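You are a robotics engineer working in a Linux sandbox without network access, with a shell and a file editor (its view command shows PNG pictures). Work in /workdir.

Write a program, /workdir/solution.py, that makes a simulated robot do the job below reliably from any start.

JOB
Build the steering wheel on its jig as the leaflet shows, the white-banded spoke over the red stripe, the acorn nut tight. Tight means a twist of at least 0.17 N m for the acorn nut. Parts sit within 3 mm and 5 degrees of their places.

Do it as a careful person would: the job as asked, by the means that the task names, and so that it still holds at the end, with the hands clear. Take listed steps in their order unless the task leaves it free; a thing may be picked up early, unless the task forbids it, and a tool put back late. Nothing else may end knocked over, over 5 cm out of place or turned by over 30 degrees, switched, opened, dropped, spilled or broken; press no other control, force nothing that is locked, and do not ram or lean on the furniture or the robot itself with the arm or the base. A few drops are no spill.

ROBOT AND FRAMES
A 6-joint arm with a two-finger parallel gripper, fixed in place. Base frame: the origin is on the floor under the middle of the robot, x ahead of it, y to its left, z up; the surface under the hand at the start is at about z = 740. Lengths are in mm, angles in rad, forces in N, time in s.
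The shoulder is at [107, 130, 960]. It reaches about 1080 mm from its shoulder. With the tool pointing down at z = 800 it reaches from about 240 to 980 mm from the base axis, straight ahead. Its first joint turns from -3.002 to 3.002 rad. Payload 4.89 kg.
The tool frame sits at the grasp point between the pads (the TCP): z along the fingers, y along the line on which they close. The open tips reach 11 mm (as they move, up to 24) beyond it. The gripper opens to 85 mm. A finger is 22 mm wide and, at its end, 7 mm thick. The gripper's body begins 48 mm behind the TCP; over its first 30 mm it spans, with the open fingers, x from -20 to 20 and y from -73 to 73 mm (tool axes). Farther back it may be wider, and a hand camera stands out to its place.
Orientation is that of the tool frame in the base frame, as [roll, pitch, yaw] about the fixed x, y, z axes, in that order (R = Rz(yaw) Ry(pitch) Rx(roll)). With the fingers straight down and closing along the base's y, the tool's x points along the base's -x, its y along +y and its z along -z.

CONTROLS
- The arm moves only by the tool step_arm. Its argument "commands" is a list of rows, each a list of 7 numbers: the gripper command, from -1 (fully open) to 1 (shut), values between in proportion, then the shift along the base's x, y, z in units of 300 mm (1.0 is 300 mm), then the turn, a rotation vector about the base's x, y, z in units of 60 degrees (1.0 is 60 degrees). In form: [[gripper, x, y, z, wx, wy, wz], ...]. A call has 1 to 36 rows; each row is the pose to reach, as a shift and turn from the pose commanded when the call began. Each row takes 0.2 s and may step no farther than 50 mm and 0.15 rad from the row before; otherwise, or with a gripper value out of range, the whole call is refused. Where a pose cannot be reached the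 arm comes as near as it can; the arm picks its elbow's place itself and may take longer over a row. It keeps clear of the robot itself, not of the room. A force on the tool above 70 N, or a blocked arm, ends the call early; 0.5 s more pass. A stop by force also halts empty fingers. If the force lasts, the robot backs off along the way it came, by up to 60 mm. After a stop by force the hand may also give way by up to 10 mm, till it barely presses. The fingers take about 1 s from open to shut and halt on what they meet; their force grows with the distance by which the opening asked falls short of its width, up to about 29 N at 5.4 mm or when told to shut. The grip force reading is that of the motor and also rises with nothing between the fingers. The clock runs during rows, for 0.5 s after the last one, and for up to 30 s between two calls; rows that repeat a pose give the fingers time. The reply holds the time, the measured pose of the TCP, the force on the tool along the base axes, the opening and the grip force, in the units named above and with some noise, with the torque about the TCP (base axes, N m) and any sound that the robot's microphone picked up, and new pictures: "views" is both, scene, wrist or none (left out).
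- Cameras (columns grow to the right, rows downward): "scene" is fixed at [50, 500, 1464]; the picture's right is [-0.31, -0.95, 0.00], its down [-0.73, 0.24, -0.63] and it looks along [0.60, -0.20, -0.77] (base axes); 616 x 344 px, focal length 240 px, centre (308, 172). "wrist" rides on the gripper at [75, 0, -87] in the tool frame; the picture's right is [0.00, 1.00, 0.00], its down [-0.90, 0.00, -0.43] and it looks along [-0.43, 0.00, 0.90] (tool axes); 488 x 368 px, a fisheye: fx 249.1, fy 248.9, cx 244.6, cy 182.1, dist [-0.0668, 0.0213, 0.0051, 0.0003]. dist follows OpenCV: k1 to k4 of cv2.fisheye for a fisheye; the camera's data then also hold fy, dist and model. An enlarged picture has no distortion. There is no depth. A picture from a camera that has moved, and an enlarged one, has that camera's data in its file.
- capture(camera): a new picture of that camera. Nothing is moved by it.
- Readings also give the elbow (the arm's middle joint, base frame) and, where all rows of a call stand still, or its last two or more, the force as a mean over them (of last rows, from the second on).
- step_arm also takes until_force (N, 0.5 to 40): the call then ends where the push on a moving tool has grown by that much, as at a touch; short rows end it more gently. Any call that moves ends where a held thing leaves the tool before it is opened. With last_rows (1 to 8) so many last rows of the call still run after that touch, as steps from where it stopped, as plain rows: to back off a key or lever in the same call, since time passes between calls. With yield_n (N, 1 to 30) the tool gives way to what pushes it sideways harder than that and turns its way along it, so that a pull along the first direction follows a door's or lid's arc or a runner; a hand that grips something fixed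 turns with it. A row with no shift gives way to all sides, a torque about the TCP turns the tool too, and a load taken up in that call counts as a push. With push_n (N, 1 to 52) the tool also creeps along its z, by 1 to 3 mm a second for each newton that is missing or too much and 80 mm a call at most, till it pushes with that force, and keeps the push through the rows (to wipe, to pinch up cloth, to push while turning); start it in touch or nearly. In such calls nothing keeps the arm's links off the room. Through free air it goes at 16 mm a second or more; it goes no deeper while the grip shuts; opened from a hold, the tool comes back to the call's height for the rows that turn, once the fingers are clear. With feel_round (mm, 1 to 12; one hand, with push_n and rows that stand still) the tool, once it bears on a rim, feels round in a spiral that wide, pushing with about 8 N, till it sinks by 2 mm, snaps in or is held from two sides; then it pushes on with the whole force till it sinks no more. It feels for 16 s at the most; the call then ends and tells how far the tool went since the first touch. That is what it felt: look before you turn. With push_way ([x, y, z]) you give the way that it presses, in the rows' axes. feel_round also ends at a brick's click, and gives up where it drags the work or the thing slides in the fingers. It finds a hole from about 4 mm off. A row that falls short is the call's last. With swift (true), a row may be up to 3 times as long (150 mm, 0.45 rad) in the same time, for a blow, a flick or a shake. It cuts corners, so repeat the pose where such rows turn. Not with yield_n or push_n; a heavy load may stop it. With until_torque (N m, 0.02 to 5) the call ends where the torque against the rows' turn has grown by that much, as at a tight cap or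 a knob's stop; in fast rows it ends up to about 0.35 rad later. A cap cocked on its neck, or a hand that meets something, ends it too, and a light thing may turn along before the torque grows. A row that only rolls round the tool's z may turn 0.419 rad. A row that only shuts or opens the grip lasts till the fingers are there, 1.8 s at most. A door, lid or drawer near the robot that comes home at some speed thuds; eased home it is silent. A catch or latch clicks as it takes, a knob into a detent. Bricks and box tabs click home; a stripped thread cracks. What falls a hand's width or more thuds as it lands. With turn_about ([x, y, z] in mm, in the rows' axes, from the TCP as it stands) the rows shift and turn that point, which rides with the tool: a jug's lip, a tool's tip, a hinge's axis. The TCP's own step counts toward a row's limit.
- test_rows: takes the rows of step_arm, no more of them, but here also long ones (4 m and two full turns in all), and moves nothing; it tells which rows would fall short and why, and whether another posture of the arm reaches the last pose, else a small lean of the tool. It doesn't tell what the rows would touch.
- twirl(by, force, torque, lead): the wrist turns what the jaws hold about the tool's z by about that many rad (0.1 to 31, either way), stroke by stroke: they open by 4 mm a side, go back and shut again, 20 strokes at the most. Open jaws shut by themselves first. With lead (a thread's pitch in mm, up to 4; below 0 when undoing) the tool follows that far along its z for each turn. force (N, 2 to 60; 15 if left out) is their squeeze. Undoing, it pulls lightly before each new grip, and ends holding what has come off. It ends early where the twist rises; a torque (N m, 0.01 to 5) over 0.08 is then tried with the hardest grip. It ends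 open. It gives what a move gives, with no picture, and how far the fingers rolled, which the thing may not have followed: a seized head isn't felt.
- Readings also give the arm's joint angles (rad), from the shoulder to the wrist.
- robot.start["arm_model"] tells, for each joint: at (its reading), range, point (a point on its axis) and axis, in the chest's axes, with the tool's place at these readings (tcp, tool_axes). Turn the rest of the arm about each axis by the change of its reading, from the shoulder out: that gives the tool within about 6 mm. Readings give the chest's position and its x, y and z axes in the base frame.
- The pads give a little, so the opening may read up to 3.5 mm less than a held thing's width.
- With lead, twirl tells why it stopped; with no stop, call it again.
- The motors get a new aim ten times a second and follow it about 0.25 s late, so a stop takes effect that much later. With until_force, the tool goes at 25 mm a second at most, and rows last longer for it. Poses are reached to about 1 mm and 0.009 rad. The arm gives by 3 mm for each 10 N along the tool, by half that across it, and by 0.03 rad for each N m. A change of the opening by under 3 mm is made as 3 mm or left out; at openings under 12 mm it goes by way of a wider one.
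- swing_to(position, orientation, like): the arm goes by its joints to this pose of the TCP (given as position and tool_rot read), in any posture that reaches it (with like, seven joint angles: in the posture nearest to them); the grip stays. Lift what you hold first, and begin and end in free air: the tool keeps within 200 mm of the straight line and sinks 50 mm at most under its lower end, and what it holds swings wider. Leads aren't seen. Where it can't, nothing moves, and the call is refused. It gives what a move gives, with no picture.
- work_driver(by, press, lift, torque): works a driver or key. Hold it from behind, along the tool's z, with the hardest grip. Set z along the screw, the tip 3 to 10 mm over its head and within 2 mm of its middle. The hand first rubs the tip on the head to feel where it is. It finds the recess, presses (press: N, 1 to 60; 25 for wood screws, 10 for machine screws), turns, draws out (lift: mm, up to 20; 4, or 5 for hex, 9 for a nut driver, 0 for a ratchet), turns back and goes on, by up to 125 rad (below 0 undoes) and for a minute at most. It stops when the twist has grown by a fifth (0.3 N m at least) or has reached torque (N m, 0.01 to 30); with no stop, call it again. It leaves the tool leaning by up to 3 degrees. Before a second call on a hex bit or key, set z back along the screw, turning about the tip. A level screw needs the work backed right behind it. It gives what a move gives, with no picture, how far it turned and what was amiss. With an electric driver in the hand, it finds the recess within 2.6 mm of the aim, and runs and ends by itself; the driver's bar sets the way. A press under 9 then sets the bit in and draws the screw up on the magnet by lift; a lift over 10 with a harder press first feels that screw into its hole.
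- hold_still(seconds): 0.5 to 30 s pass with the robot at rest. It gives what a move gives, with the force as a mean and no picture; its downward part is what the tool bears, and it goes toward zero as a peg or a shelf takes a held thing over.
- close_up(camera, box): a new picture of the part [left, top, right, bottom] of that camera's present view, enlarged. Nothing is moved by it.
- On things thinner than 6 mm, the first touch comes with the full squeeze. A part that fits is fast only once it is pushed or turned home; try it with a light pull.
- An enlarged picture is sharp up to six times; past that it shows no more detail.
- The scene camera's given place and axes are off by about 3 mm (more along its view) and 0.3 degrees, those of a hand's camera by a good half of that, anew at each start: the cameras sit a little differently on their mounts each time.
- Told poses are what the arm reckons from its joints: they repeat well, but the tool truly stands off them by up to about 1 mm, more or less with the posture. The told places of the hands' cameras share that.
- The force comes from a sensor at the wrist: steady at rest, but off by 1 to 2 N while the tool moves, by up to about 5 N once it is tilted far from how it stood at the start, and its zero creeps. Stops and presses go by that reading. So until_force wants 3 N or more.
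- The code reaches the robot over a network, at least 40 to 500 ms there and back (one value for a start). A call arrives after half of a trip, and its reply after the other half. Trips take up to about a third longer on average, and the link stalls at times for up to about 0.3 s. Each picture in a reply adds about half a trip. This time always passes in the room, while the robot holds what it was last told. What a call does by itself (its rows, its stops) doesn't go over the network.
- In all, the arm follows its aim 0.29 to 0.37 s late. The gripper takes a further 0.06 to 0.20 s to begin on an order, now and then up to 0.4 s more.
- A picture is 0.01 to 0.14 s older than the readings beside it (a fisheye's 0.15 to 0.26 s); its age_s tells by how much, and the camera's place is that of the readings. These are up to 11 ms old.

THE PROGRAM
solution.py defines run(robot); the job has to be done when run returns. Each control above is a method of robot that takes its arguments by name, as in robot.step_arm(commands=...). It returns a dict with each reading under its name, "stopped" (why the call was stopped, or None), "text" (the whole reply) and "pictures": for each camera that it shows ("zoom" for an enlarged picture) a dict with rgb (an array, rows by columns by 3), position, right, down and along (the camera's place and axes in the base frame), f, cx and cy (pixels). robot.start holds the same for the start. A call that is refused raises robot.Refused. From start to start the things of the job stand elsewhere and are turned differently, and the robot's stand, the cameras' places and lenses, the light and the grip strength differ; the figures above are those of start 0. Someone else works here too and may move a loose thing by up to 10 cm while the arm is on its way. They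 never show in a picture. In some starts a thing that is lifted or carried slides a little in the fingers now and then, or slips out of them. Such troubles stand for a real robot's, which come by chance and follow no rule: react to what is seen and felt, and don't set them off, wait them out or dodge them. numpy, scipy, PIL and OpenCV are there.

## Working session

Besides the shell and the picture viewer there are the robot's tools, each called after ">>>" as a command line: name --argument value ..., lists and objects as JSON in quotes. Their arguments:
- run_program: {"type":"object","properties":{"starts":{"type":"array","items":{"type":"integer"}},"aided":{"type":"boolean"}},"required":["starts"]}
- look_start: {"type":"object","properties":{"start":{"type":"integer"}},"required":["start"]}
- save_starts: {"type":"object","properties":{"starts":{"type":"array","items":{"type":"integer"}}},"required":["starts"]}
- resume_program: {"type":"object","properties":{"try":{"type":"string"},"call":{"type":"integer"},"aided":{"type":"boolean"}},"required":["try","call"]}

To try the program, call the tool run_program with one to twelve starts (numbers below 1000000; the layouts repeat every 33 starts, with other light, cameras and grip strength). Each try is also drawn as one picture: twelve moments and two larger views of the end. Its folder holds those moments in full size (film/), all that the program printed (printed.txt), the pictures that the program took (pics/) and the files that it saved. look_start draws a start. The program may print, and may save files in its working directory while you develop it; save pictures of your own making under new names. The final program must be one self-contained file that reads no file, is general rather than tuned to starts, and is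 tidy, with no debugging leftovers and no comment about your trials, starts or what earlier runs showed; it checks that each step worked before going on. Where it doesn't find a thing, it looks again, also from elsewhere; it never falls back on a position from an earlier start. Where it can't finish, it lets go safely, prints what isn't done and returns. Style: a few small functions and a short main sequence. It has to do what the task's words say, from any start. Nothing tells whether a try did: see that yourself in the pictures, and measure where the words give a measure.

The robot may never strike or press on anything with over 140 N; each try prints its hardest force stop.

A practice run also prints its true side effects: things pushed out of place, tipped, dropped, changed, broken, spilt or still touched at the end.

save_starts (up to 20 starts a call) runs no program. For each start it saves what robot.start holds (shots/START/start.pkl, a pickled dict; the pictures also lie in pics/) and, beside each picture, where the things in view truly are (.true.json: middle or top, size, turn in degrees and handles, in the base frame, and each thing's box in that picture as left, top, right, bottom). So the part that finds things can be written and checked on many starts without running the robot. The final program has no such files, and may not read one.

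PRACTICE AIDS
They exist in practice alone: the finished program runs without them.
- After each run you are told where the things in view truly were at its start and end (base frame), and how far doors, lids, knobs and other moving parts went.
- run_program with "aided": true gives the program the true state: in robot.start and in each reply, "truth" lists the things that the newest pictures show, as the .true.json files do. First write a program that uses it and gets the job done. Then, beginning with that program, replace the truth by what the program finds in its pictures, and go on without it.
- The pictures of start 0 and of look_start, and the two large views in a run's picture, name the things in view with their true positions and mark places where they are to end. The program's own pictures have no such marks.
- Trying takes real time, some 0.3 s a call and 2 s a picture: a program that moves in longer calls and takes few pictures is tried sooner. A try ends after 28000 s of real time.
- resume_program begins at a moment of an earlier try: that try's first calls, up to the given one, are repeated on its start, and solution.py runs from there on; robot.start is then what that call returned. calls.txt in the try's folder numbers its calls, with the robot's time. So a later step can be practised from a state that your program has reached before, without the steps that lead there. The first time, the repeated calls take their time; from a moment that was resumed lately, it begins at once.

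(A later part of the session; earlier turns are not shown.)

```bash
cd /workdir && cat main.py dev.py build.py rep.py
```

```text
# ---------------------------------------------------------------- taking and moving parts

LEANS = [(pitch, roll) for pitch in span(0.7, 0.175) for roll in span(0.26, 0.13)]
LOOK_FROM = 60.0


def holds(kind, leans):
    """Tool poses on the part, in its own frame, each with how awkward it is."""
    for floor in (kind.floor, 7, 13):
        for pitch, roll in leans:
            low = 11 * abs(np.sin(pitch)) + (kind.width / 2 + 7.5) * abs(np.sin(roll))
            if floor + low > kind.top - 2:
                continue
            for spot in kind.spots:
                hold = raised(spot, floor + low) @ pose(pitch=pitch, roll=roll) @ DOWN @ pose(z=-tip_length(kind.width))
                backward, camera_low = hold[:3, 0] @ kind.key < 0, max(0, -hold[2, 0])
                yield (np.linalg.norm((spot - kind.spots[0])[:2, 3]) + 25 * backward + 8 * (floor - kind.floor)
                       + 40 * abs(pitch) + 150 * abs(roll) + 40 * camera_low), hold


def aim(seat, part, hold):
    """The seat, turned for a round part so that the tool needn't follow the part's own turn."""
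    return seat @ pose(yaw=-yaw_of(hold)) if part.kind in (PLATE, NUT) else seat


def in_reach(tool):
    return reachable(tool) and reachable(raised(tool, LOOK_FROM))


def choose_grip(bench, part, top, leans=((0, 0),), seat=None):
    """The best (hold, opening) that is clear of the heights in top, and that serves at the seat too."""
    here = bench.arm.tool[:3, 0]
    for _, hold in sorted(holds(part.kind, leans), key=lambda option: option[0] - (part.pose @ option[1])[:3, 0] @ here):
        tool = part.pose @ hold
        if in_reach(tool) and (seat is None or reachable(aim(seat, part, hold) @ hold)):
            for opening in part.kind.width + np.array([18, 12, 7]):
                if bench.gap(top, apply(tool, hand(opening))) > 0.5:
                    return hold, opening
    return None


def righting_moves(part):
    """Ways to right a tipped part: the tool's poses from the grip on; the last is the way out.

    A felloe is taken by one end, swung under the hand and laid over on its other end.
    A spoke is rolled till it settles on its next face.
    """
    for side in (1, -1):
        if part.kind is FELLOE:
            end = part.pose @ pose(-114) @ pose(yaw=0.35 * side) @ pose(114, 0, 11, -side * np.pi / 2)
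            yield [end @ pose(x, 0, z, pitch=pitch) @ DOWN @ pose(z=1.5 - tip_length(FELLOE.width))
                   for x, z, pitch in ((0, 0, -0.87), (0, 102, -0.87), (10, 102, 1.05), (10, 84, 1.05),
                                       (65, 60, 0.6), (105, -2, 0), (105, 20, 0))]
        else:
            for yaw in (0, np.pi):
                yield [part.pose @ pose(9, 0, 9, yaw) @ pose(0, -side * y, z, roll=side * roll) @ DOWN
                       @ pose(z=-2 - tip_length(SPOKE.width))
                       for y, z, roll in ((0, 0, 0), (0, 18, 0), (0, 14, 0.97), (0, 0, 0.97), (25, 8, 0.97))]


def way_to_right(bench, part, top):
    """Righting moves for which the bench has room and the arm has reach."""
    if bench.gap(cv2.dilate(top, disc(1.6 * part.kind.width)), part.outline()) < -1:
        return None
    room = np.where(MAP[..., 0] > 220, 400, np.where(top > 0, top + 10, -20))
    for moves in righting_moves(part):
        rolls = [posture(T)[1] for T in moves]
        if np.ptp(rolls) < 2 and all(reachable(T, 0.4) and in_reach(T) and bench.gap(room, apply(T, hand(40))) > 0
                                     for T in moves):
            return moves
    return None


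def useful_grip(bench, part, top, seat):
    """A grip with which the part can go to the seat, or be righted if it is tipped."""
    if not part.tipped:
        return choose_grip(bench, part, top, seat=seat)
    moves = way_to_right(bench, part, top)
    return moves and (inv(part.pose) @ moves[0], part.kind.width + 16)


def free_place(bench, part, seat):
    """Where the held part can be laid down so that it is clear of the wheel and easy to take again."""
    top, wide = bench.obstacles(part, 2), bench.obstacles(part, 24)
    wide[(RADIUS < 220) | (MAP[..., 0] < BENCH_FRONT + 30) | (MAP[..., 0] > 200)] = 99
    places = grid(bench.jig, 200, 560, 20, 0).reshape(-1, 3)
    places = places[np.abs(np.linalg.norm(places[:, :2] - FIRST_AXIS[:2], axis=1) - 620) < 240]
    places = places[np.argsort(np.linalg.norm(places - part.pose[:3, 3], axis=1))]
    for tipped in [True, False] if part.tipped and seat is not None else [False]:
        for place in places:
            for turn in sorted(span(3.0, 0.5), key=abs):
                trial = Part(part.kind, pose(*place, yaw_of(part.pose) + turn))
                trial.tipped, tool = tipped, trial.pose @ part.hold
                if (bench.gap(wide, trial.outline()) > -1 and in_reach(tool)
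                        and bench.gap(top, apply(raised(tool, 3), hand(part.kind.width + 12))) > 0
                        and useful_grip(bench, trial, cv2.dilate(top, disc(4)), seat)):
                    return trial.pose
    raise Trouble('there is no free place on the bench')


def in_fingers(arm, part):
    return arm.grip > 0.9 and abs(arm.opening + 1 - part.kind.width) < 3.5


def check_grip(arm, part):
    if not in_fingers(arm, part):
        raise Trouble(f'the {part.kind.name} is not in the fingers')


def find_in_hand(arm, part):
    """Measures how the part sits in the fingers: as it did, sunk between them, or shifted and swung."""
    check_grip(arm, part)
    view, kind = arm.look(), part.kind
    pads = pose(z=tip_length(kind.width) - 6)
    frame, to_pads = arm.tool @ pads, inv(part.hold @ pads)
    edges = moved(to_pads, kind.edges)
    sunk = search(view, edges, frame, 0, 0, span(8, 1) + 6, 0, 0, 0)
    swung = search(view, edges, frame, span(9, 1.5), 0, span(7.5, 1.5) + 4.5, 0, span(0.24, 0.03), 0)
    results = []
    for handicap, guess, doubt in ((0, frame, [1, 0.5, 0.15, 0.002, 0.002, 0.006]),
                                   (0.05, sunk, [0.4, 0.5, 1, 0.002, 0.003, 0.006]),
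                                   (0.1, swung, [2, 0.5, 1, 0.002, 0.03, 0.006])):
        found, _, share = fit([view], edges, guess, doubt, (2, 1.4, 1, 0.7, 0.5, 0.5))
        shift = np.linalg.norm(apply(found, edges[:, :3]) - apply(frame, edges[:, :3]), axis=1).max()
        if not handicap or shift > 2.8:
            results.append((share - handicap, share, found))
    _, share, found = max(results, key=lambda result: result[0])
    d = inv(frame) @ found; note('  in hand', d[:3, 3].round(1), (1000 * cv2.Rodrigues(d[:3, :3])[0].ravel()).round(), *(f'{r[1]:.2f}' for r in results), 'MOVED' * int(share != results[0][1]))  #D
    keep('hand', view, kind.name, arm.tool @ inv(part.hold), found @ to_pads)  #D
    if share < 0.4:
        raise Trouble(f'the {kind.name} does not sit in the fingers as it should')
    part.pose = found @ to_pads
    part.hold = inv(part.pose) @ arm.tool


def grasp(arm, part, hold, opening):
    tool = part.pose @ hold
    arm.fingers(opening)
    arm.move(raised(tool, 28))
    arm.move(tool, step=5, until_force=6)
    part.hold = inv(part.pose) @ arm.tool
    tips = apply(part.hold, [0, 0, tip_length(part.kind.width)])[2]
    if (arm.tool - tool)[2, 3] > 2.5 and tips > part.kind.top - 5:
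        raise Trouble(f'the fingers met something on their way to the {part.kind.name}')
    arm.fingers(0)
    note('  gripped', arm.opening, round(tips, 1), arm.reply['contact_force'], arm.reply['time'])  #D
    check_grip(arm, part)


def carry(bench, part, goal):
    arm = bench.arm
    arm.move(raised(arm.tool, 30))
    check_grip(arm, part)
    inject(bench, part, goal)  #D
    bench.travel(goal, part)
    check_grip(arm, part)


def let_go(arm):
    if arm.grip > 0.9 and arm.opening > 5:
        arm.fingers(arm.opening + 12)
    arm.move(raised(arm.tool, LOOK_FROM))
    arm.fingers(85)


def set_down(bench, part, seat=None):
    """Lays the held part on a free place, from which it can go on to the seat."""
    arm, place = bench.arm, free_place(bench, part, seat)
    note('  set down at', local(bench, place))  #D
    carry(bench, part, raised(place @ part.hold, 30))
    arm.move(raised(place @ part.hold, -12), step=4, until_force=4)
    part.pose, part.hold = place, None
    let_go(arm)


def turn_over(bench, part, seat):
    """Rights the held part where it lies."""
    arm = bench.arm
    _, lifted, swung, *lowering, way_out = way_to_right(bench, part, bench.obstacles(part, 2))
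    note('  TURN over', part.kind.name, local(bench, part.pose))  #D
    arm.move(lifted, swung)
    check_grip(arm, part)
    arm.move(*lowering, step=4, until_force=20 if part.kind is FELLOE else 5)
    arm.fingers(part.kind.width + 5)
    arm.move(way_out, step=5)
    part.hold = None
    let_go(arm)
    bench.look_round(part.pose[:3, 3])


# ---------------------------------------------------------------- fitting parts

def line_up(arm, part, target):
    """Brings the held part to the target; the last corrections are for its hole."""
    arm.move(target @ part.hold)
    for _ in range(2):
        miss = apply(target, part.kind.key) - apply(arm.tool @ inv(part.hold), part.kind.key)
        if np.hypot(*miss[:2]) > 0.4:
            arm.move(pose(*miss[:2]) @ arm.tool)


def work_in(arm, reach):
    """Circles the tool under a light push, so that the part in or under the fingers finds its way down."""
    turns = np.arange(1, 25)
    radii = reach * np.minimum(np.minimum(turns / 12, 1), (24 - turns) / 4)
    start = arm.tool
    arm.follow([pose(r * np.cos(k * np.pi / 4), r * np.sin(k * np.pi / 4)) @ start for k, r in zip(turns, radii)], push_n=4)
    note('  WORKED in', (arm.tool - start)[:3, 3].round(1), arm.reply['contact_force'], arm.reply['stopped'])  #D


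def height_over(seat, arm, part):
    """How far the held part's middle or its hole is above the seat."""
    return apply(inv(seat) @ arm.tool @ inv(part.hold), [(0, 0, 0), part.kind.key])[:, 2].max()


def engage(bench, part, seat):
    """Takes the held part to the jig and lowers it onto its pin, dowels or stud."""
    arm, kind = bench.arm, part.kind
    rise, engaged = {SPOKE: (21, 12.5), FELLOE: (21, 10), PLATE: (29, 3), NUT: (14, 13)}[kind]
    carry(bench, part, raised(seat @ part.hold, rise + 12))
    for _ in range(4):
        find_in_hand(arm, part)
        line_up(arm, part, raised(seat, rise))
        arm.move(raised(arm.tool, -rise - 4), step=3, until_force=5)
        note('  down', (inv(seat) @ arm.tool @ inv(part.hold))[:3, 3].round(1), bool(arm.reply['stopped']))  #D
        if height_over(seat, arm, part) > engaged:
            work_in(arm, 1.6)
        find_in_hand(arm, part)
        if height_over(seat, arm, part) < engaged:
            return
        arm.move(raised(arm.tool, rise - height_over(seat, arm, part) + 4))
    raise Trouble(f'the {kind.name} does not go into its place')


def on_top(seat, part):
    """The tool pose at which the shut finger tips touch the seated part."""
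    return seat @ pose(*part.kind.spots[0][:2, 3], part.kind.height + tip_length(0), yaw_of(part.hold)) @ DOWN


def press(arm, touch, above=14):
    """Presses down with the shut finger tips and tells how far above the touch pose they bear."""
    arm.move(at_height(arm.tool, touch[2, 3] + above), raised(touch, above))
    if arm.grip < 1:
        arm.fingers(0)
    arm.move(raised(touch, -6), step=3, until_force=5)
    note('  pressed', round((arm.tool - touch)[2, 3], 1), bool(arm.reply['stopped']), 'HIGH' * int(abs((arm.tool - touch)[2, 3]) > 1.8))  #D
    return (arm.tool - touch)[2, 3]


def press_home(arm, part, seat):
    """Lets go of the engaged part and presses it down. If it hangs it is rubbed in, or else taken again."""
    touch = on_top(seat, part)
    arm.fingers(arm.opening + 10)
    proud = press(arm, touch)
    for _ in range(3):
        if proud > 1.8:
            work_in(arm, 3)
            proud = press(arm, touch)
    if abs(proud) > 1.8:
        arm.move(raised(arm.tool, 4))
        arm.fingers(part.kind.width + 12)
        arm.move(raised(touch, proud - 11), step=3, until_force=5)
        arm.fingers(0)
        raise Trouble(f'the {part.kind.name} does not go home')


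def screw_down(arm, part, seat):
    """Starts the nut on the stud and turns it till it is tight. If it isn't home then, it is taken off again."""
    arm.follow([arm.tool] * 3, push_n=8, feel_round=3)
    note('  felt', (inv(seat) @ arm.tool @ inv(part.hold))[:3, 3].round(1), arm.reply['stopped'])  #D
    stop = ''
    for _ in range(3):
        stop = stop or arm.twirl(by=20, torque=0.3, lead=1.5)
        note('  twirl', (inv(seat) @ arm.tool @ inv(part.hold))[:3, 3].round(1), stop, arm.opening)  #D
    gripping = arm.tool
    if 'torque asked for' not in stop or press(arm, on_top(seat, part)) > 2.5:
        arm.move(raised(arm.tool, 4))
        arm.fingers(part.kind.width + 12)
        arm.move(gripping, step=3, until_force=5)
        for _ in range(3):
            if not in_fingers(arm, part):
                arm.twirl(by=-20, torque=0.8, lead=-1.5)
        raise Trouble('the acorn nut did not come tight on the plate')


def insert(bench, part, seat):
    arm, kind = bench.arm, part.kind
    find_in_hand(arm, part)
    seat = aim(seat, part, part.hold)
    engage(bench, part, seat)
    if kind is NUT:
        screw_down(arm, part, seat)
    elif kind is not PLATE:
        press_home(arm, part, seat)
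    let_go(arm)
    part.pose, part.hold = seat, None
    bench.loose.remove(part)
    bench.built.append(part)


# ---------------------------------------------------------------- the job

def distance(part, other):
    return np.linalg.norm(part.outline()[:, None, :2] - other.outline()[:, :2], axis=-1).min()


def candidates(bench, kind, king):
    """The loose parts that could be meant, those near the jig first."""
    for shift in (0, 60, None):
        parts = [part for part in bench.loose if part.kind is kind and (part.king or not king)]
        if parts:
            return sorted(parts, key=lambda part: np.linalg.norm(part.outline() - bench.jig[:3, 3], axis=1).min())
        if shift is None:
            raise Trouble(f'no {kind.name} was found')
        note('  SURVEY')  #D
        bench.survey(shift)


def plan(bench, kind, seat, king):
    """The part to take next, its grip, and what is to be done with it."""
    parts, seated = candidates(bench, kind, king), Part(kind, seat)
    in_the_way = [part for part in bench.loose if kind is SPOKE and distance(part, seated) < 12]
    for part in parts:
        grip = set(in_the_way) <= {part} and useful_grip(bench, part, bench.obstacles(part, 2), seat)
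        if grip:
            return part, grip, turn_over if part.tipped else insert
    for part in in_the_way + parts + sorted(bench.loose, key=lambda other: distance(other, parts[0]))[1:3]:
        grip = choose_grip(bench, part, bench.obstacles(part, 2), LEANS)
        if grip:
            return part, grip, set_down
    raise Trouble(f'the {kind.name} cannot be gripped where it lies')


def approach(bench, *step):
    """Goes over the part to take next, until a look from there bears the plan out."""
    arm = bench.arm
    for look in range(7):
        part, grip, action = plan(bench, *step)
        above = raised(part.pose @ grip[0], LOOK_FROM)
        away = inv(arm.tool) @ above
        note(' approach', part.kind.name, local(bench, part.pose), action.__name__, grip[0][:3, 3].round(), grip[1], 'contrast %.2f' % getattr(part, 'contrast', 9))  #D
        if look and np.linalg.norm(away[:3, 3]) < 8 + 6 * look and (away[0, 0] > 0.95 or look > 2):
            return part, grip, action
        bench.travel(above)
        count = len(bench.loose)
        bench.update([arm.look()], part)
        if len(bench.loose) < count:
            note('  LOST from sight', count, len(bench.loose))  #D
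            bench.look_round(part.pose[:3, 3])
    raise Trouble('the part to take next could not be made out')


def fetch_stray(bench, part):
    """Feels how high the stray part lies, takes it and lays it on the bench."""
    arm = bench.arm
    touch = pose(*part.pose[:2, 3], TABLE + part.kind.height + tip_length(0), facing_robot(part.pose[:3, 3])) @ DOWN
    bench.travel(raised(touch, 70))
    part.pose = raised(part.pose, max(0, press(arm, touch, 70)))
    arm.move(raised(arm.tool, 20))
    grip = choose_grip(bench, part, bench.obstacles(None, 2), LEANS)
    note('  STRAY', part.kind.name, local(bench, part.pose), round(part.pose[2, 3] - TABLE), grip and grip[0][:3, 3].round())  #D
    if not grip:
        raise Trouble(f'a {part.kind.name} lies where it cannot be gripped')
    bench.loose.append(part)
    grasp(arm, part, *grip)
    set_down(bench, part)


def recover(bench):
    """After a mishap: lays down what is still held, looks at what lies there now and clears away strays."""
    arm = bench.arm
    for part in [part for part in bench.loose if part.hold is not None]:
        if in_fingers(arm, part):
            set_down(bench, part)
        else:
            bench.loose.remove(part)
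    spot = arm.tool[:3, 3]
    let_go(arm)
    bench.look_round(spot)
    note('  COUNT', len(bench.loose) + len(bench.built), [p.kind.name for p in bench.loose if p.tipped])  #D
    for kind in bench.missing():
        stray = bench.find_stray(kind, spot) or bench.find_stray(kind, bench.jig[:3, 3])
        if stray:
            fetch_stray(bench, stray)


def install(bench, kind, seat, king):
    trouble = None
    for _ in range(14):
        try:
            if trouble:
                recover(bench)
            trouble = None
            part, grip, action = approach(bench, kind, seat, king)
            grasp(bench.arm, part, *grip)
            action(bench, part, seat if part.kind is kind else None)
            if action is insert:
                return
        except Trouble as mishap:
            note('  TROUBLE', mishap, '|', bench.arm.reply['stopped'], local(bench, bench.arm.tool), round(bench.arm.tool[2, 3] - TABLE), bench.arm.reply['time'])  #D
            trouble = mishap
    raise trouble or Trouble(f'the {kind.name} could not be put in')


def steps(jig):
    """The leaflet's steps: the part's name, its kind and its seat."""
    round_the_jig = [jig @ pose(yaw=k * np.pi / 3) for k in range(6)]
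    middle = pose(*jig[:3, 3], facing_robot(jig[:3, 3]))
    return ([('king spoke' if k == 0 else f'spoke {k + 1}', SPOKE, T @ pose(105, 0, 20)) for k, T in enumerate(round_the_jig)]
            + [(f'felloe {k + 1}', FELLOE, T @ pose(114, 0, 29)) for k, T in enumerate(round_the_jig)]
            + [('hub plate', PLATE, raised(middle, 38)), ('acorn nut', NUT, raised(middle, 53))])


def withdraw(arm):
    """Lowers what may still be held till it rests, lets go and takes the hand clear."""
    if arm.grip > 0.9 and arm.opening > 5:
        arm.move(at_height(arm.tool, TABLE), step=5, until_force=4)
    let_go(arm)
    arm.move(at_height(arm.tool, max(arm.tool[2, 3], TABLE + 220)))


def run(robot):
    arm, done = Arm(robot), 0
    try:
        bench = Bench(arm)
        note('jig', bench.jig[:2, 3].round(1), arm.mount[:3, 3].round(1), len(bench.loose), sum(p.tipped for p in bench.loose))  #D
        for name, kind, seat in steps(bench.jig):
            note(name, arm.reply['time'])  #D
            checkpoint(bench, name)  #D
            install(bench, kind, seat, name == 'king spoke')
            done += 1
        note('DONE', arm.reply['time'])  #D
    except Trouble as trouble:
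        print(f'Not done: {", ".join(name for name, _, _ in steps(pose(500))[done:])} ({trouble}).')
    finally:  #D
        dump()  #D
    withdraw(arm)


import pickle
KEPT = []
def note(*a):
    with open('dev.txt', 'a') as f: print(*a, file=f)
def keep(tag, view, name, guess, found):
    KEPT.append((tag, view.lens, view.camera, view.tool, view.opening, name, guess, found))
def local(bench, T):
    L = inv(bench.jig) @ T
    return '(%.0f %.0f %.0fd)' % (L[0, 3], L[1, 3], np.degrees(yaw_of(L)))
STATES = {}
def checkpoint(bench, name):
    f = lambda ps: [(p.kind.name, p.pose, p.king, p.hold) for p in ps]
    STATES[name] = dict(jig=bench.jig, mount=bench.arm.mount, eyes=bench.arm.eyes, loose=f(bench.loose), built=f(bench.built), time=bench.arm.reply['time'], leaflet=bench.leaflet.astype(np.float16) if not STATES else None)
def dump():
    pickle.dump((KEPT, STATES), open('kept.pkl', 'wb'))
INJECT = 0.0
RNG = np.random.default_rng()
def inject(bench, part, goal):
    """dev: open the fingers at a random moment of the carry"""
    part.drops = getattr(part, 'drops', 0)
    if RNG.random() >= INJECT or DROPPED.count((len(bench.built))) >= 1: return
    DROPPED.append(len(bench.built))
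    arm = bench.arm; rows = []
    real = arm.follow
    arm.follow = lambda poses, **o: rows.extend(poses)
    bench.travel(goal, part)
    del arm.follow
    k = int(RNG.integers(1, max(2, min(len(rows) - 3, 30))))
    cmds = []
    for i, T in enumerate(rows[:k + 4]):
        turn = Rotation.from_matrix(T[:3, :3] @ arm.tool[:3, :3].T).as_rotvec()
        cmds.append([1.0 if i < k else 1 - (part.kind.width + 8) / 42.5, *((T - arm.tool)[:3, 3] / 300).tolist(), *(turn / np.radians(60)).tolist()])
    arm.grip = cmds[-1][0]
    arm.read(arm.robot.step_arm(commands=cmds))
    raise Trouble('INJECTED drop')
DROPPED = []
import sys
final = 'final' in sys.argv
s = ''.join(open(f).read() for f in ('core.py', 'edges.py', 'parts.py', 'bench.py', 'main.py'))
if final:
    s = ''.join(l for l in s.splitlines(True) if not l.rstrip().endswith('#D'))
else:
    s += open('dev.py').read()
    for extra in sys.argv[1:]: s += open(extra).read()
open('solution.py', 'w').write(s)
compile(s, 'solution.py', 'exec')
import sys,glob,re
for d in sorted(glob.glob(f'runs/{sys.argv[1]}_*'),key=lambda d:int(d.split('start')[1])):
    try: L=open(d+'/dev.txt').read().split('\n')
    except: print(d,'no log'); continue
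    print('==',d[5:],L[0][:14],L[1]); step=''; last=''
    for l in L[1:]:
        if l and l[0]!=' ': step=l
        if re.search('MOVED|WORKED|HIGH|ROUGH|LOST|SURVEY|TROUBLE|DONE|STRAY|TURN',l) and l!=last: print('  ',step.rsplit(' ',1)[0] if l[0]==' ' else '','|',re.sub(r'\| stopped in row \d+: the held.*one','',l.strip())[:190].replace('the arm was stopped on its way: ','').replace('; the commanded pose is now the measured one',''))
        last=l
```

```bash
cd /workdir && python build.py && ls runs | tail -30
```

```text
010_start3
011_start3
012_start3
013_start3
014_start3
015_start3
016_start3
017_start1
017_start13
017_start14
017_start7
018_start0
018_start10
018_start11
018_start12
018_start13
018_start2
018_start3
018_start4
018_start5
018_start6
018_start8
018_start9
019_start12
019_start13
020_start12
020_start2
020_start9
021_start12
021_start9
```

>>> run_program --starts '[0,1,2,3,4,5]'

```text
start 0: the program ran to its end; ended at 779 s after 360 calls; force stops 0; side effects: none; picture: runs/022_start0/film.png
truly, at the start (base frame, mm): king spoke middle [297.0, 492.0, 749.0], turned 135.0 degrees; wheel spoke middle [348.0, 511.0, 749.0], turned 133.0 degrees; wheel spoke middle [411.0, 340.0, 749.0], turned -111.0 degrees; wheel spoke middle [381.0, 699.0, 749.0], turned 43.0 degrees; wheel spoke middle [533.0, 563.0, 749.0], turned 140.0 degrees; wheel spoke middle [231.0, 427.0, 749.0], turned 155.0 degrees; rim felloe middle [601.0, 76.0, 749.0], turned 13.0 degrees; rim felloe middle [822.0, -156.0, 749.0], turned 44.0 degrees; rim felloe middle [717.0, -36.0, 749.0], turned -14.0 degrees; rim felloe middle [942.0, 142.0, 749.0], turned 159.0 degrees; rim felloe middle [745.0, 122.0, 749.0], turned 32.0 degrees;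 rim felloe middle [882.0, 1.0, 749.0], turned -123.0 degrees; hub plate middle [787.0, 292.0, 748.0], turned 15.0 degrees; acorn nut middle [1038.0, 86.0, 753.0], turned -149.0 degrees
truly, at the end (base frame, mm): king spoke middle [655.0, 373.0, 769.0], turned 45.0 degrees; wheel spoke middle [507.0, 224.0, 769.0], turned -135.0 degrees; wheel spoke middle [555.0, 399.0, 769.0], turned 105.0 degrees; wheel spoke middle [682.0, 271.0, 769.0], turned -15.0 degrees; wheel spoke middle [480.0, 326.0, 769.0], turned 165.0 degrees; wheel spoke middle [608.0, 197.0, 769.0], turned -75.0 degrees; rim felloe middle [657.0, 375.0, 778.0], turned 45.0 degrees; rim felloe middle [685.0, 270.0, 778.0], turned -15.0 degrees; rim felloe middle [477.0, 327.0, 778.0], turned 165.0 degrees; rim felloe middle [609.0, 195.0, 778.0], turned -75.0 degrees; rim felloe middle [554.0, 402.0, 778.0], turned 105.0 degrees; rim felloe middle [505.0, 223.0, 778.0], turned -135.0 degrees; hub plate middle [581.0, 298.0, 785.0], turned 138.0 degrees; acorn nut middle [581.0, 298.0, 806.0], turned -42.0 degrees; leaflet middle [779.0, 596.0, 873.0], turned -53.0 degrees

start 1: the program ran to its end; ended at 857 s after 354 calls; force stops 0; side effects: none; picture: runs/022_start1/film.png
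truly, at the start (base frame, mm): king spoke middle [409.0, 355.0, 749.0], turned 124.0 degrees; wheel spoke middle [449.0, 442.0, 749.0], turned 126.0 degrees; wheel spoke middle [608.0, 526.0, 749.0], turned -45.0 degrees; wheel spoke middle [541.0, 531.0, 749.0], turned 137.0 degrees; wheel spoke middle [458.0, 197.0, 749.0], turned -62.0 degrees; wheel spoke middle [230.0, 514.0, 749.0], turned 154.0 degrees; rim felloe middle [607.0, 46.0, 749.0], turned -118.0 degrees; rim felloe middle [1068.0, 93.0, 749.0], turned -71.0 degrees; rim felloe middle [734.0, 45.0, 749.0], turned 48.0 degrees; rim felloe middle [808.0, -146.0, 749.0], turned -143.0 degrees; rim felloe middle [812.0, 110.0, 749.0], turned 67.0 degrees; rim felloe middle [944.0, -43.0, 749.0], turned 114.0 degrees; hub plate middle [968.0, 192.0, 748.0], turned 131.0 degrees; acorn nut middle [789.0, 396.0, 753.0], turned 157.0 degrees
truly, at the end (base frame, mm): king spoke middle [691.0, 338.0, 769.0], turned 45.0 degrees; wheel spoke middle [589.0, 364.0, 769.0], turned 105.0 degrees; wheel spoke middle [644.0, 161.0, 769.0], turned -75.0 degrees; wheel spoke middle [543.0, 189.0, 769.0], turned -135.0 degrees; wheel spoke middle [516.0, 290.0, 769.0], turned 165.0 degrees; wheel spoke middle [718.0, 236.0, 769.0], turned -15.0 degrees; rim felloe middle [692.0, 339.0, 778.0], turned 45.0 degrees; rim felloe middle [720.0, 235.0, 778.0], turned -14.0 degrees; rim felloe middle [513.0, 291.0, 778.0], turned 166.0 degrees; rim felloe middle [540.0, 187.0, 778.0], turned -135.0 degrees; rim felloe middle [589.0, 366.0, 778.0], turned 105.0 degrees; rim felloe middle [645.0, 159.0, 778.0], turned -76.0 degrees; hub plate middle [617.0, 262.0, 785.0], turned 10.0 degrees; acorn nut middle [617.0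, 263.0, 806.0], turned 135.0 degrees; leaflet middle [862.0, 538.0, 873.0], turned -49.0 degrees

start 2: the program ran to its end; ended at 782 s after 348 calls; force stops 0; side effects: none; picture: runs/022_start2/film.png
truly, at the start (base frame, mm): king spoke middle [250.0, 548.0, 749.0], turned -65.0 degrees; wheel spoke middle [327.0, 357.0, 749.0], turned 30.0 degrees; wheel spoke middle [357.0, 755.0, 749.0], turned -144.0 degrees; wheel spoke middle [455.0, 532.0, 749.0], turned -148.0 degrees; wheel spoke middle [231.0, 455.0, 749.0], turned -36.0 degrees; wheel spoke middle [457.0, 730.0, 749.0], turned -117.0 degrees; rim felloe middle [481.0, 140.0, 749.0], turned 33.0 degrees; rim felloe middle [736.0, -70.0, 749.0], turned 45.0 degrees; rim felloe middle [648.0, 162.0, 749.0], turned 82.0 degrees; rim felloe middle [747.0, 40.0, 749.0], turned -152.0 degrees; rim felloe middle [703.0, 436.0, 749.0], turned -110.0 degrees; rim felloe middle [895.0, 11.0, 749.0], turned -133.0 degrees; hub plate middle [841.0, 179.0, 748.0], turned 146.0 degrees; acorn nut middle [704.0, -123.0, 753.0], turned 36.0 degrees
truly, at the end (base frame, mm): king spoke middle [620.0, 408.0, 769.0], turned 45.0 degrees; wheel spoke middle [519.0, 434.0, 769.0], turned 105.0 degrees; wheel spoke middle [648.0, 306.0, 769.0], turned -15.0 degrees; wheel spoke middle [444.0, 361.0, 769.0], turned 165.0 degrees; wheel spoke middle [472.0, 260.0, 769.0], turned -135.0 degrees; wheel spoke middle [573.0, 232.0, 769.0], turned -75.0 degrees; rim felloe middle [621.0, 409.0, 778.0], turned 45.0 degrees; rim felloe middle [469.0, 258.0, 778.0], turned -136.0 degrees; rim felloe middle [650.0, 306.0, 778.0], turned -15.0 degrees; rim felloe middle [443.0, 362.0, 778.0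], turned 165.0 degrees; rim felloe middle [518.0, 437.0, 778.0], turned 105.0 degrees; rim felloe middle [573.0, 230.0, 778.0], turned -75.0 degrees; hub plate middle [546.0, 334.0, 785.0], turned -102.0 degrees; acorn nut middle [546.0, 334.0, 806.0], turned 24.0 degrees; leaflet middle [782.0, 617.0, 873.0], turned -50.0 degrees

start 3: the program ran to its end; ended at 872 s after 366 calls; force stops 0; side effects: none; picture: runs/022_start3/film.png
truly, at the start (base frame, mm): king spoke middle [213.0, 507.0, 749.0], turned 113.0 degrees; wheel spoke middle [301.0, 357.0, 749.0], turned -140.0 degrees; wheel spoke middle [270.0, 566.0, 749.0], turned 130.0 degrees; wheel spoke middle [405.0, 634.0, 749.0], turned 171.0 degrees; wheel spoke middle [495.0, 516.0, 749.0], turned -126.0 degrees; wheel spoke middle [107.0, 480.0, 749.0], turned 147.0 degrees; rim felloe middle [552.0, 26.0, 749.0], turned 70.0 degrees; rim felloe middle [685.0, -87.0, 749.0], turned 57.0 degrees; rim felloe middle [634.0, 80.0, 749.0], turned 47.0 degrees; rim felloe middle [756.0, -50.0, 749.0], turned 45.0 degrees; rim felloe middle [698.0, 111.0, 749.0], turned 46.0 degrees; rim felloe middle [858.0, -3.0, 749.0], turned -8.0 degrees; hub plate middle [748.0, 269.0, 748.0], turned 108.0 degrees; acorn nut middle [896.0, 159.0, 753.0], turned 62.0 degrees
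truly, at the end (base frame, mm): king spoke middle [585.0, 373.0, 769.0], turned 45.0 degrees; wheel spoke middle [410.0, 325.0, 769.0], turned 165.0 degrees; wheel spoke middle [436.0, 224.0, 769.0], turned -135.0 degrees; wheel spoke middle [537.0, 197.0, 769.0], turned -75.0 degrees; wheel spoke middle [484.0, 399.0, 769.0], turned 105.0 degrees; wheel spoke middle [612.0, 271.0, 769.0], turned -15.0 degrees; rim felloe middle [407.0, 326.0, 778.0], turned 164.0 degrees; rim felloe middle [538.0, 194.0, 778.0], turned -74.0 degrees; rim felloe middle [586.0, 375.0, 778.0], turned 45.0 degrees; rim felloe middle [435.0, 223.0, 778.0], turned -135.0 degrees; rim felloe middle [483.0, 402.0, 778.0], turned 105.0 degrees; rim felloe middle [615.0, 270.0, 778.0], turned -15.0 degrees; hub plate middle [511.0, 298.0, 785.0], turned -128.0 degrees; acorn nut middle [510.0, 298.0, 806.0], turned -39.0 degrees; leaflet middle [824.0, 517.0, 873.0], turned -43.0 degrees

start 4: the program ran to its end; ended at 842 s after 355 calls; force stops 0; side effects: none; picture: runs/022_start4/film.png
truly, at the start (base frame, mm): king spoke middle [371.0, 372.0, 749.0], turned 137.0 degrees; wheel spoke middle [465.0, 381.0, 749.0], turned 146.0 degrees; wheel spoke middle [663.0, 365.0, 749.0], turned -150.0 degrees; wheel spoke middle [570.0, 481.0, 749.0], turned -169.0 degrees; wheel spoke middle [341.0, 225.0, 749.0], turned 140.0 degrees; wheel spoke middle [397.0, 263.0, 749.0], turned -44.0 degrees; rim felloe middle [647.0, -66.0, 749.0], turned -133.0 degrees; rim felloe middle [849.0, -271.0, 749.0], turned -143.0 degrees; rim felloe middle [780.0, -67.0, 749.0], turned 46.0 degrees; rim felloe middle [984.0, -183.0, 749.0], turned 62.0 degrees; rim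 felloe middle [853.0, -40.0, 749.0], turned 36.0 degrees; rim felloe middle [1017.0, -31.0, 749.0], turned 144.0 degrees; hub plate middle [866.0, 111.0, 748.0], turned 89.0 degrees; acorn nut middle [929.0, -4.0, 753.0], turned 139.0 degrees
truly, at the end (base frame, mm): king spoke middle [726.0, 231.0, 769.0], turned 45.0 degrees; wheel spoke middle [577.0, 83.0, 769.0], turned -135.0 degrees; wheel spoke middle [625.0, 258.0, 769.0], turned 105.0 degrees; wheel spoke middle [753.0, 130.0, 769.0], turned -15.0 degrees; wheel spoke middle [679.0, 56.0, 769.0], turned -75.0 degrees; wheel spoke middle [551.0, 184.0, 769.0], turned 165.0 degrees; rim felloe middle [728.0, 233.0, 778.0], turned 45.0 degrees; rim felloe middle [575.0, 81.0, 778.0], turned -135.0 degrees; rim felloe middle [624.0, 260.0, 778.0], turned 105.0 degrees; rim felloe middle [680.0, 53.0, 778.0], turned -75.0 degrees; rim felloe middle [548.0, 185.0, 778.0], turned 165.0 degrees; rim felloe middle [755.0, 130.0, 778.0], turned -16.0 degrees; hub plate middle [652.0, 156.0, 785.0], turned 13.0 degrees; acorn nut middle [652.0, 157.0, 806.0], turned 125.0 degrees; leaflet middle [985.0, 358.0, 873.0], turned -41.0 degrees

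start 5: the program ran to its end; ended at 1146 s after 562 calls; force stops 0; side effects: none; picture: runs/022_start5/film.png
truly, at the start (base frame, mm): king spoke middle [378.0, 346.0, 749.0], turned 38.0 degrees; wheel spoke middle [431.0, 138.0, 749.0], turned 123.0 degrees; wheel spoke middle [532.0, 473.0, 749.0], turned -145.0 degrees; wheel spoke middle [428.0, 597.0, 749.0], turned 144.0 degrees; wheel spoke middle [199.0, 366.0, 749.0], turned 140.0 degrees; wheel spoke middle [300.0, 460.0, 749.0], turned 154.0 degrees; rim felloe middle [577.0, -14.0, 749.0], turned 28.0 degrees; rim felloe middle [706.0, -173.0, 749.0], turned -111.0 degrees; rim felloe middle [642.0, 81.0, 749.0], turned 74.0 degrees; rim felloe middle [823.0, -104.0, 749.0], turned 111.0 degrees; rim felloe middle [746.0, 273.0, 749.0], turned 141.0 degrees; rim felloe middle [962.0, -24.0, 749.0], turned -145.0 degrees; hub plate middle [786.0, 144.0, 748.0], turned 120.0 degrees; acorn nut middle [759.0, -10.0, 753.0], turned 36.0 degrees; leaflet middle [742.0, 569.0, 873.0], turned -47.0 degrees
truly, at the end (base frame, mm): king spoke middle [620.0, 337.0, 769.0], turned 45.0 degrees; wheel spoke middle [445.0, 290.0, 769.0], turned 165.0 degrees; wheel spoke middle [518.0, 364.0, 769.0], turned 105.0 degrees; wheel spoke middle [648.0, 236.0, 769.0], turned -15.0 degrees; wheel spoke middle [573.0, 161.0, 769.0], turned -75.0 degrees; wheel spoke middle [472.0, 189.0, 769.0], turned -135.0 degrees; rim felloe middle [621.0, 339.0, 778.0], turned 45.0 degrees; rim felloe middle [470.0, 187.0, 778.0], turned -135.0 degrees; rim felloe middle [518.0, 366.0, 778.0], turned 105.0 degrees; rim felloe middle [574.0, 159.0, 778.0], turned -75.0 degrees; rim felloe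 middle [442.0, 291.0, 778.0], turned 165.0 degrees; rim felloe middle [774.0, 112.0, 757.0], turned 68.0 degrees; hub plate middle [787.0, 145.0, 748.0], turned 120.0 degrees; acorn nut middle [759.0, -10.0, 753.0], turned 36.0 degrees; masking tape middle [1147.0, 44.0, 758.0], turned -31.0 degrees
Not done: felloe 6, hub plate, acorn nut (the felloe is not in the fingers).
```

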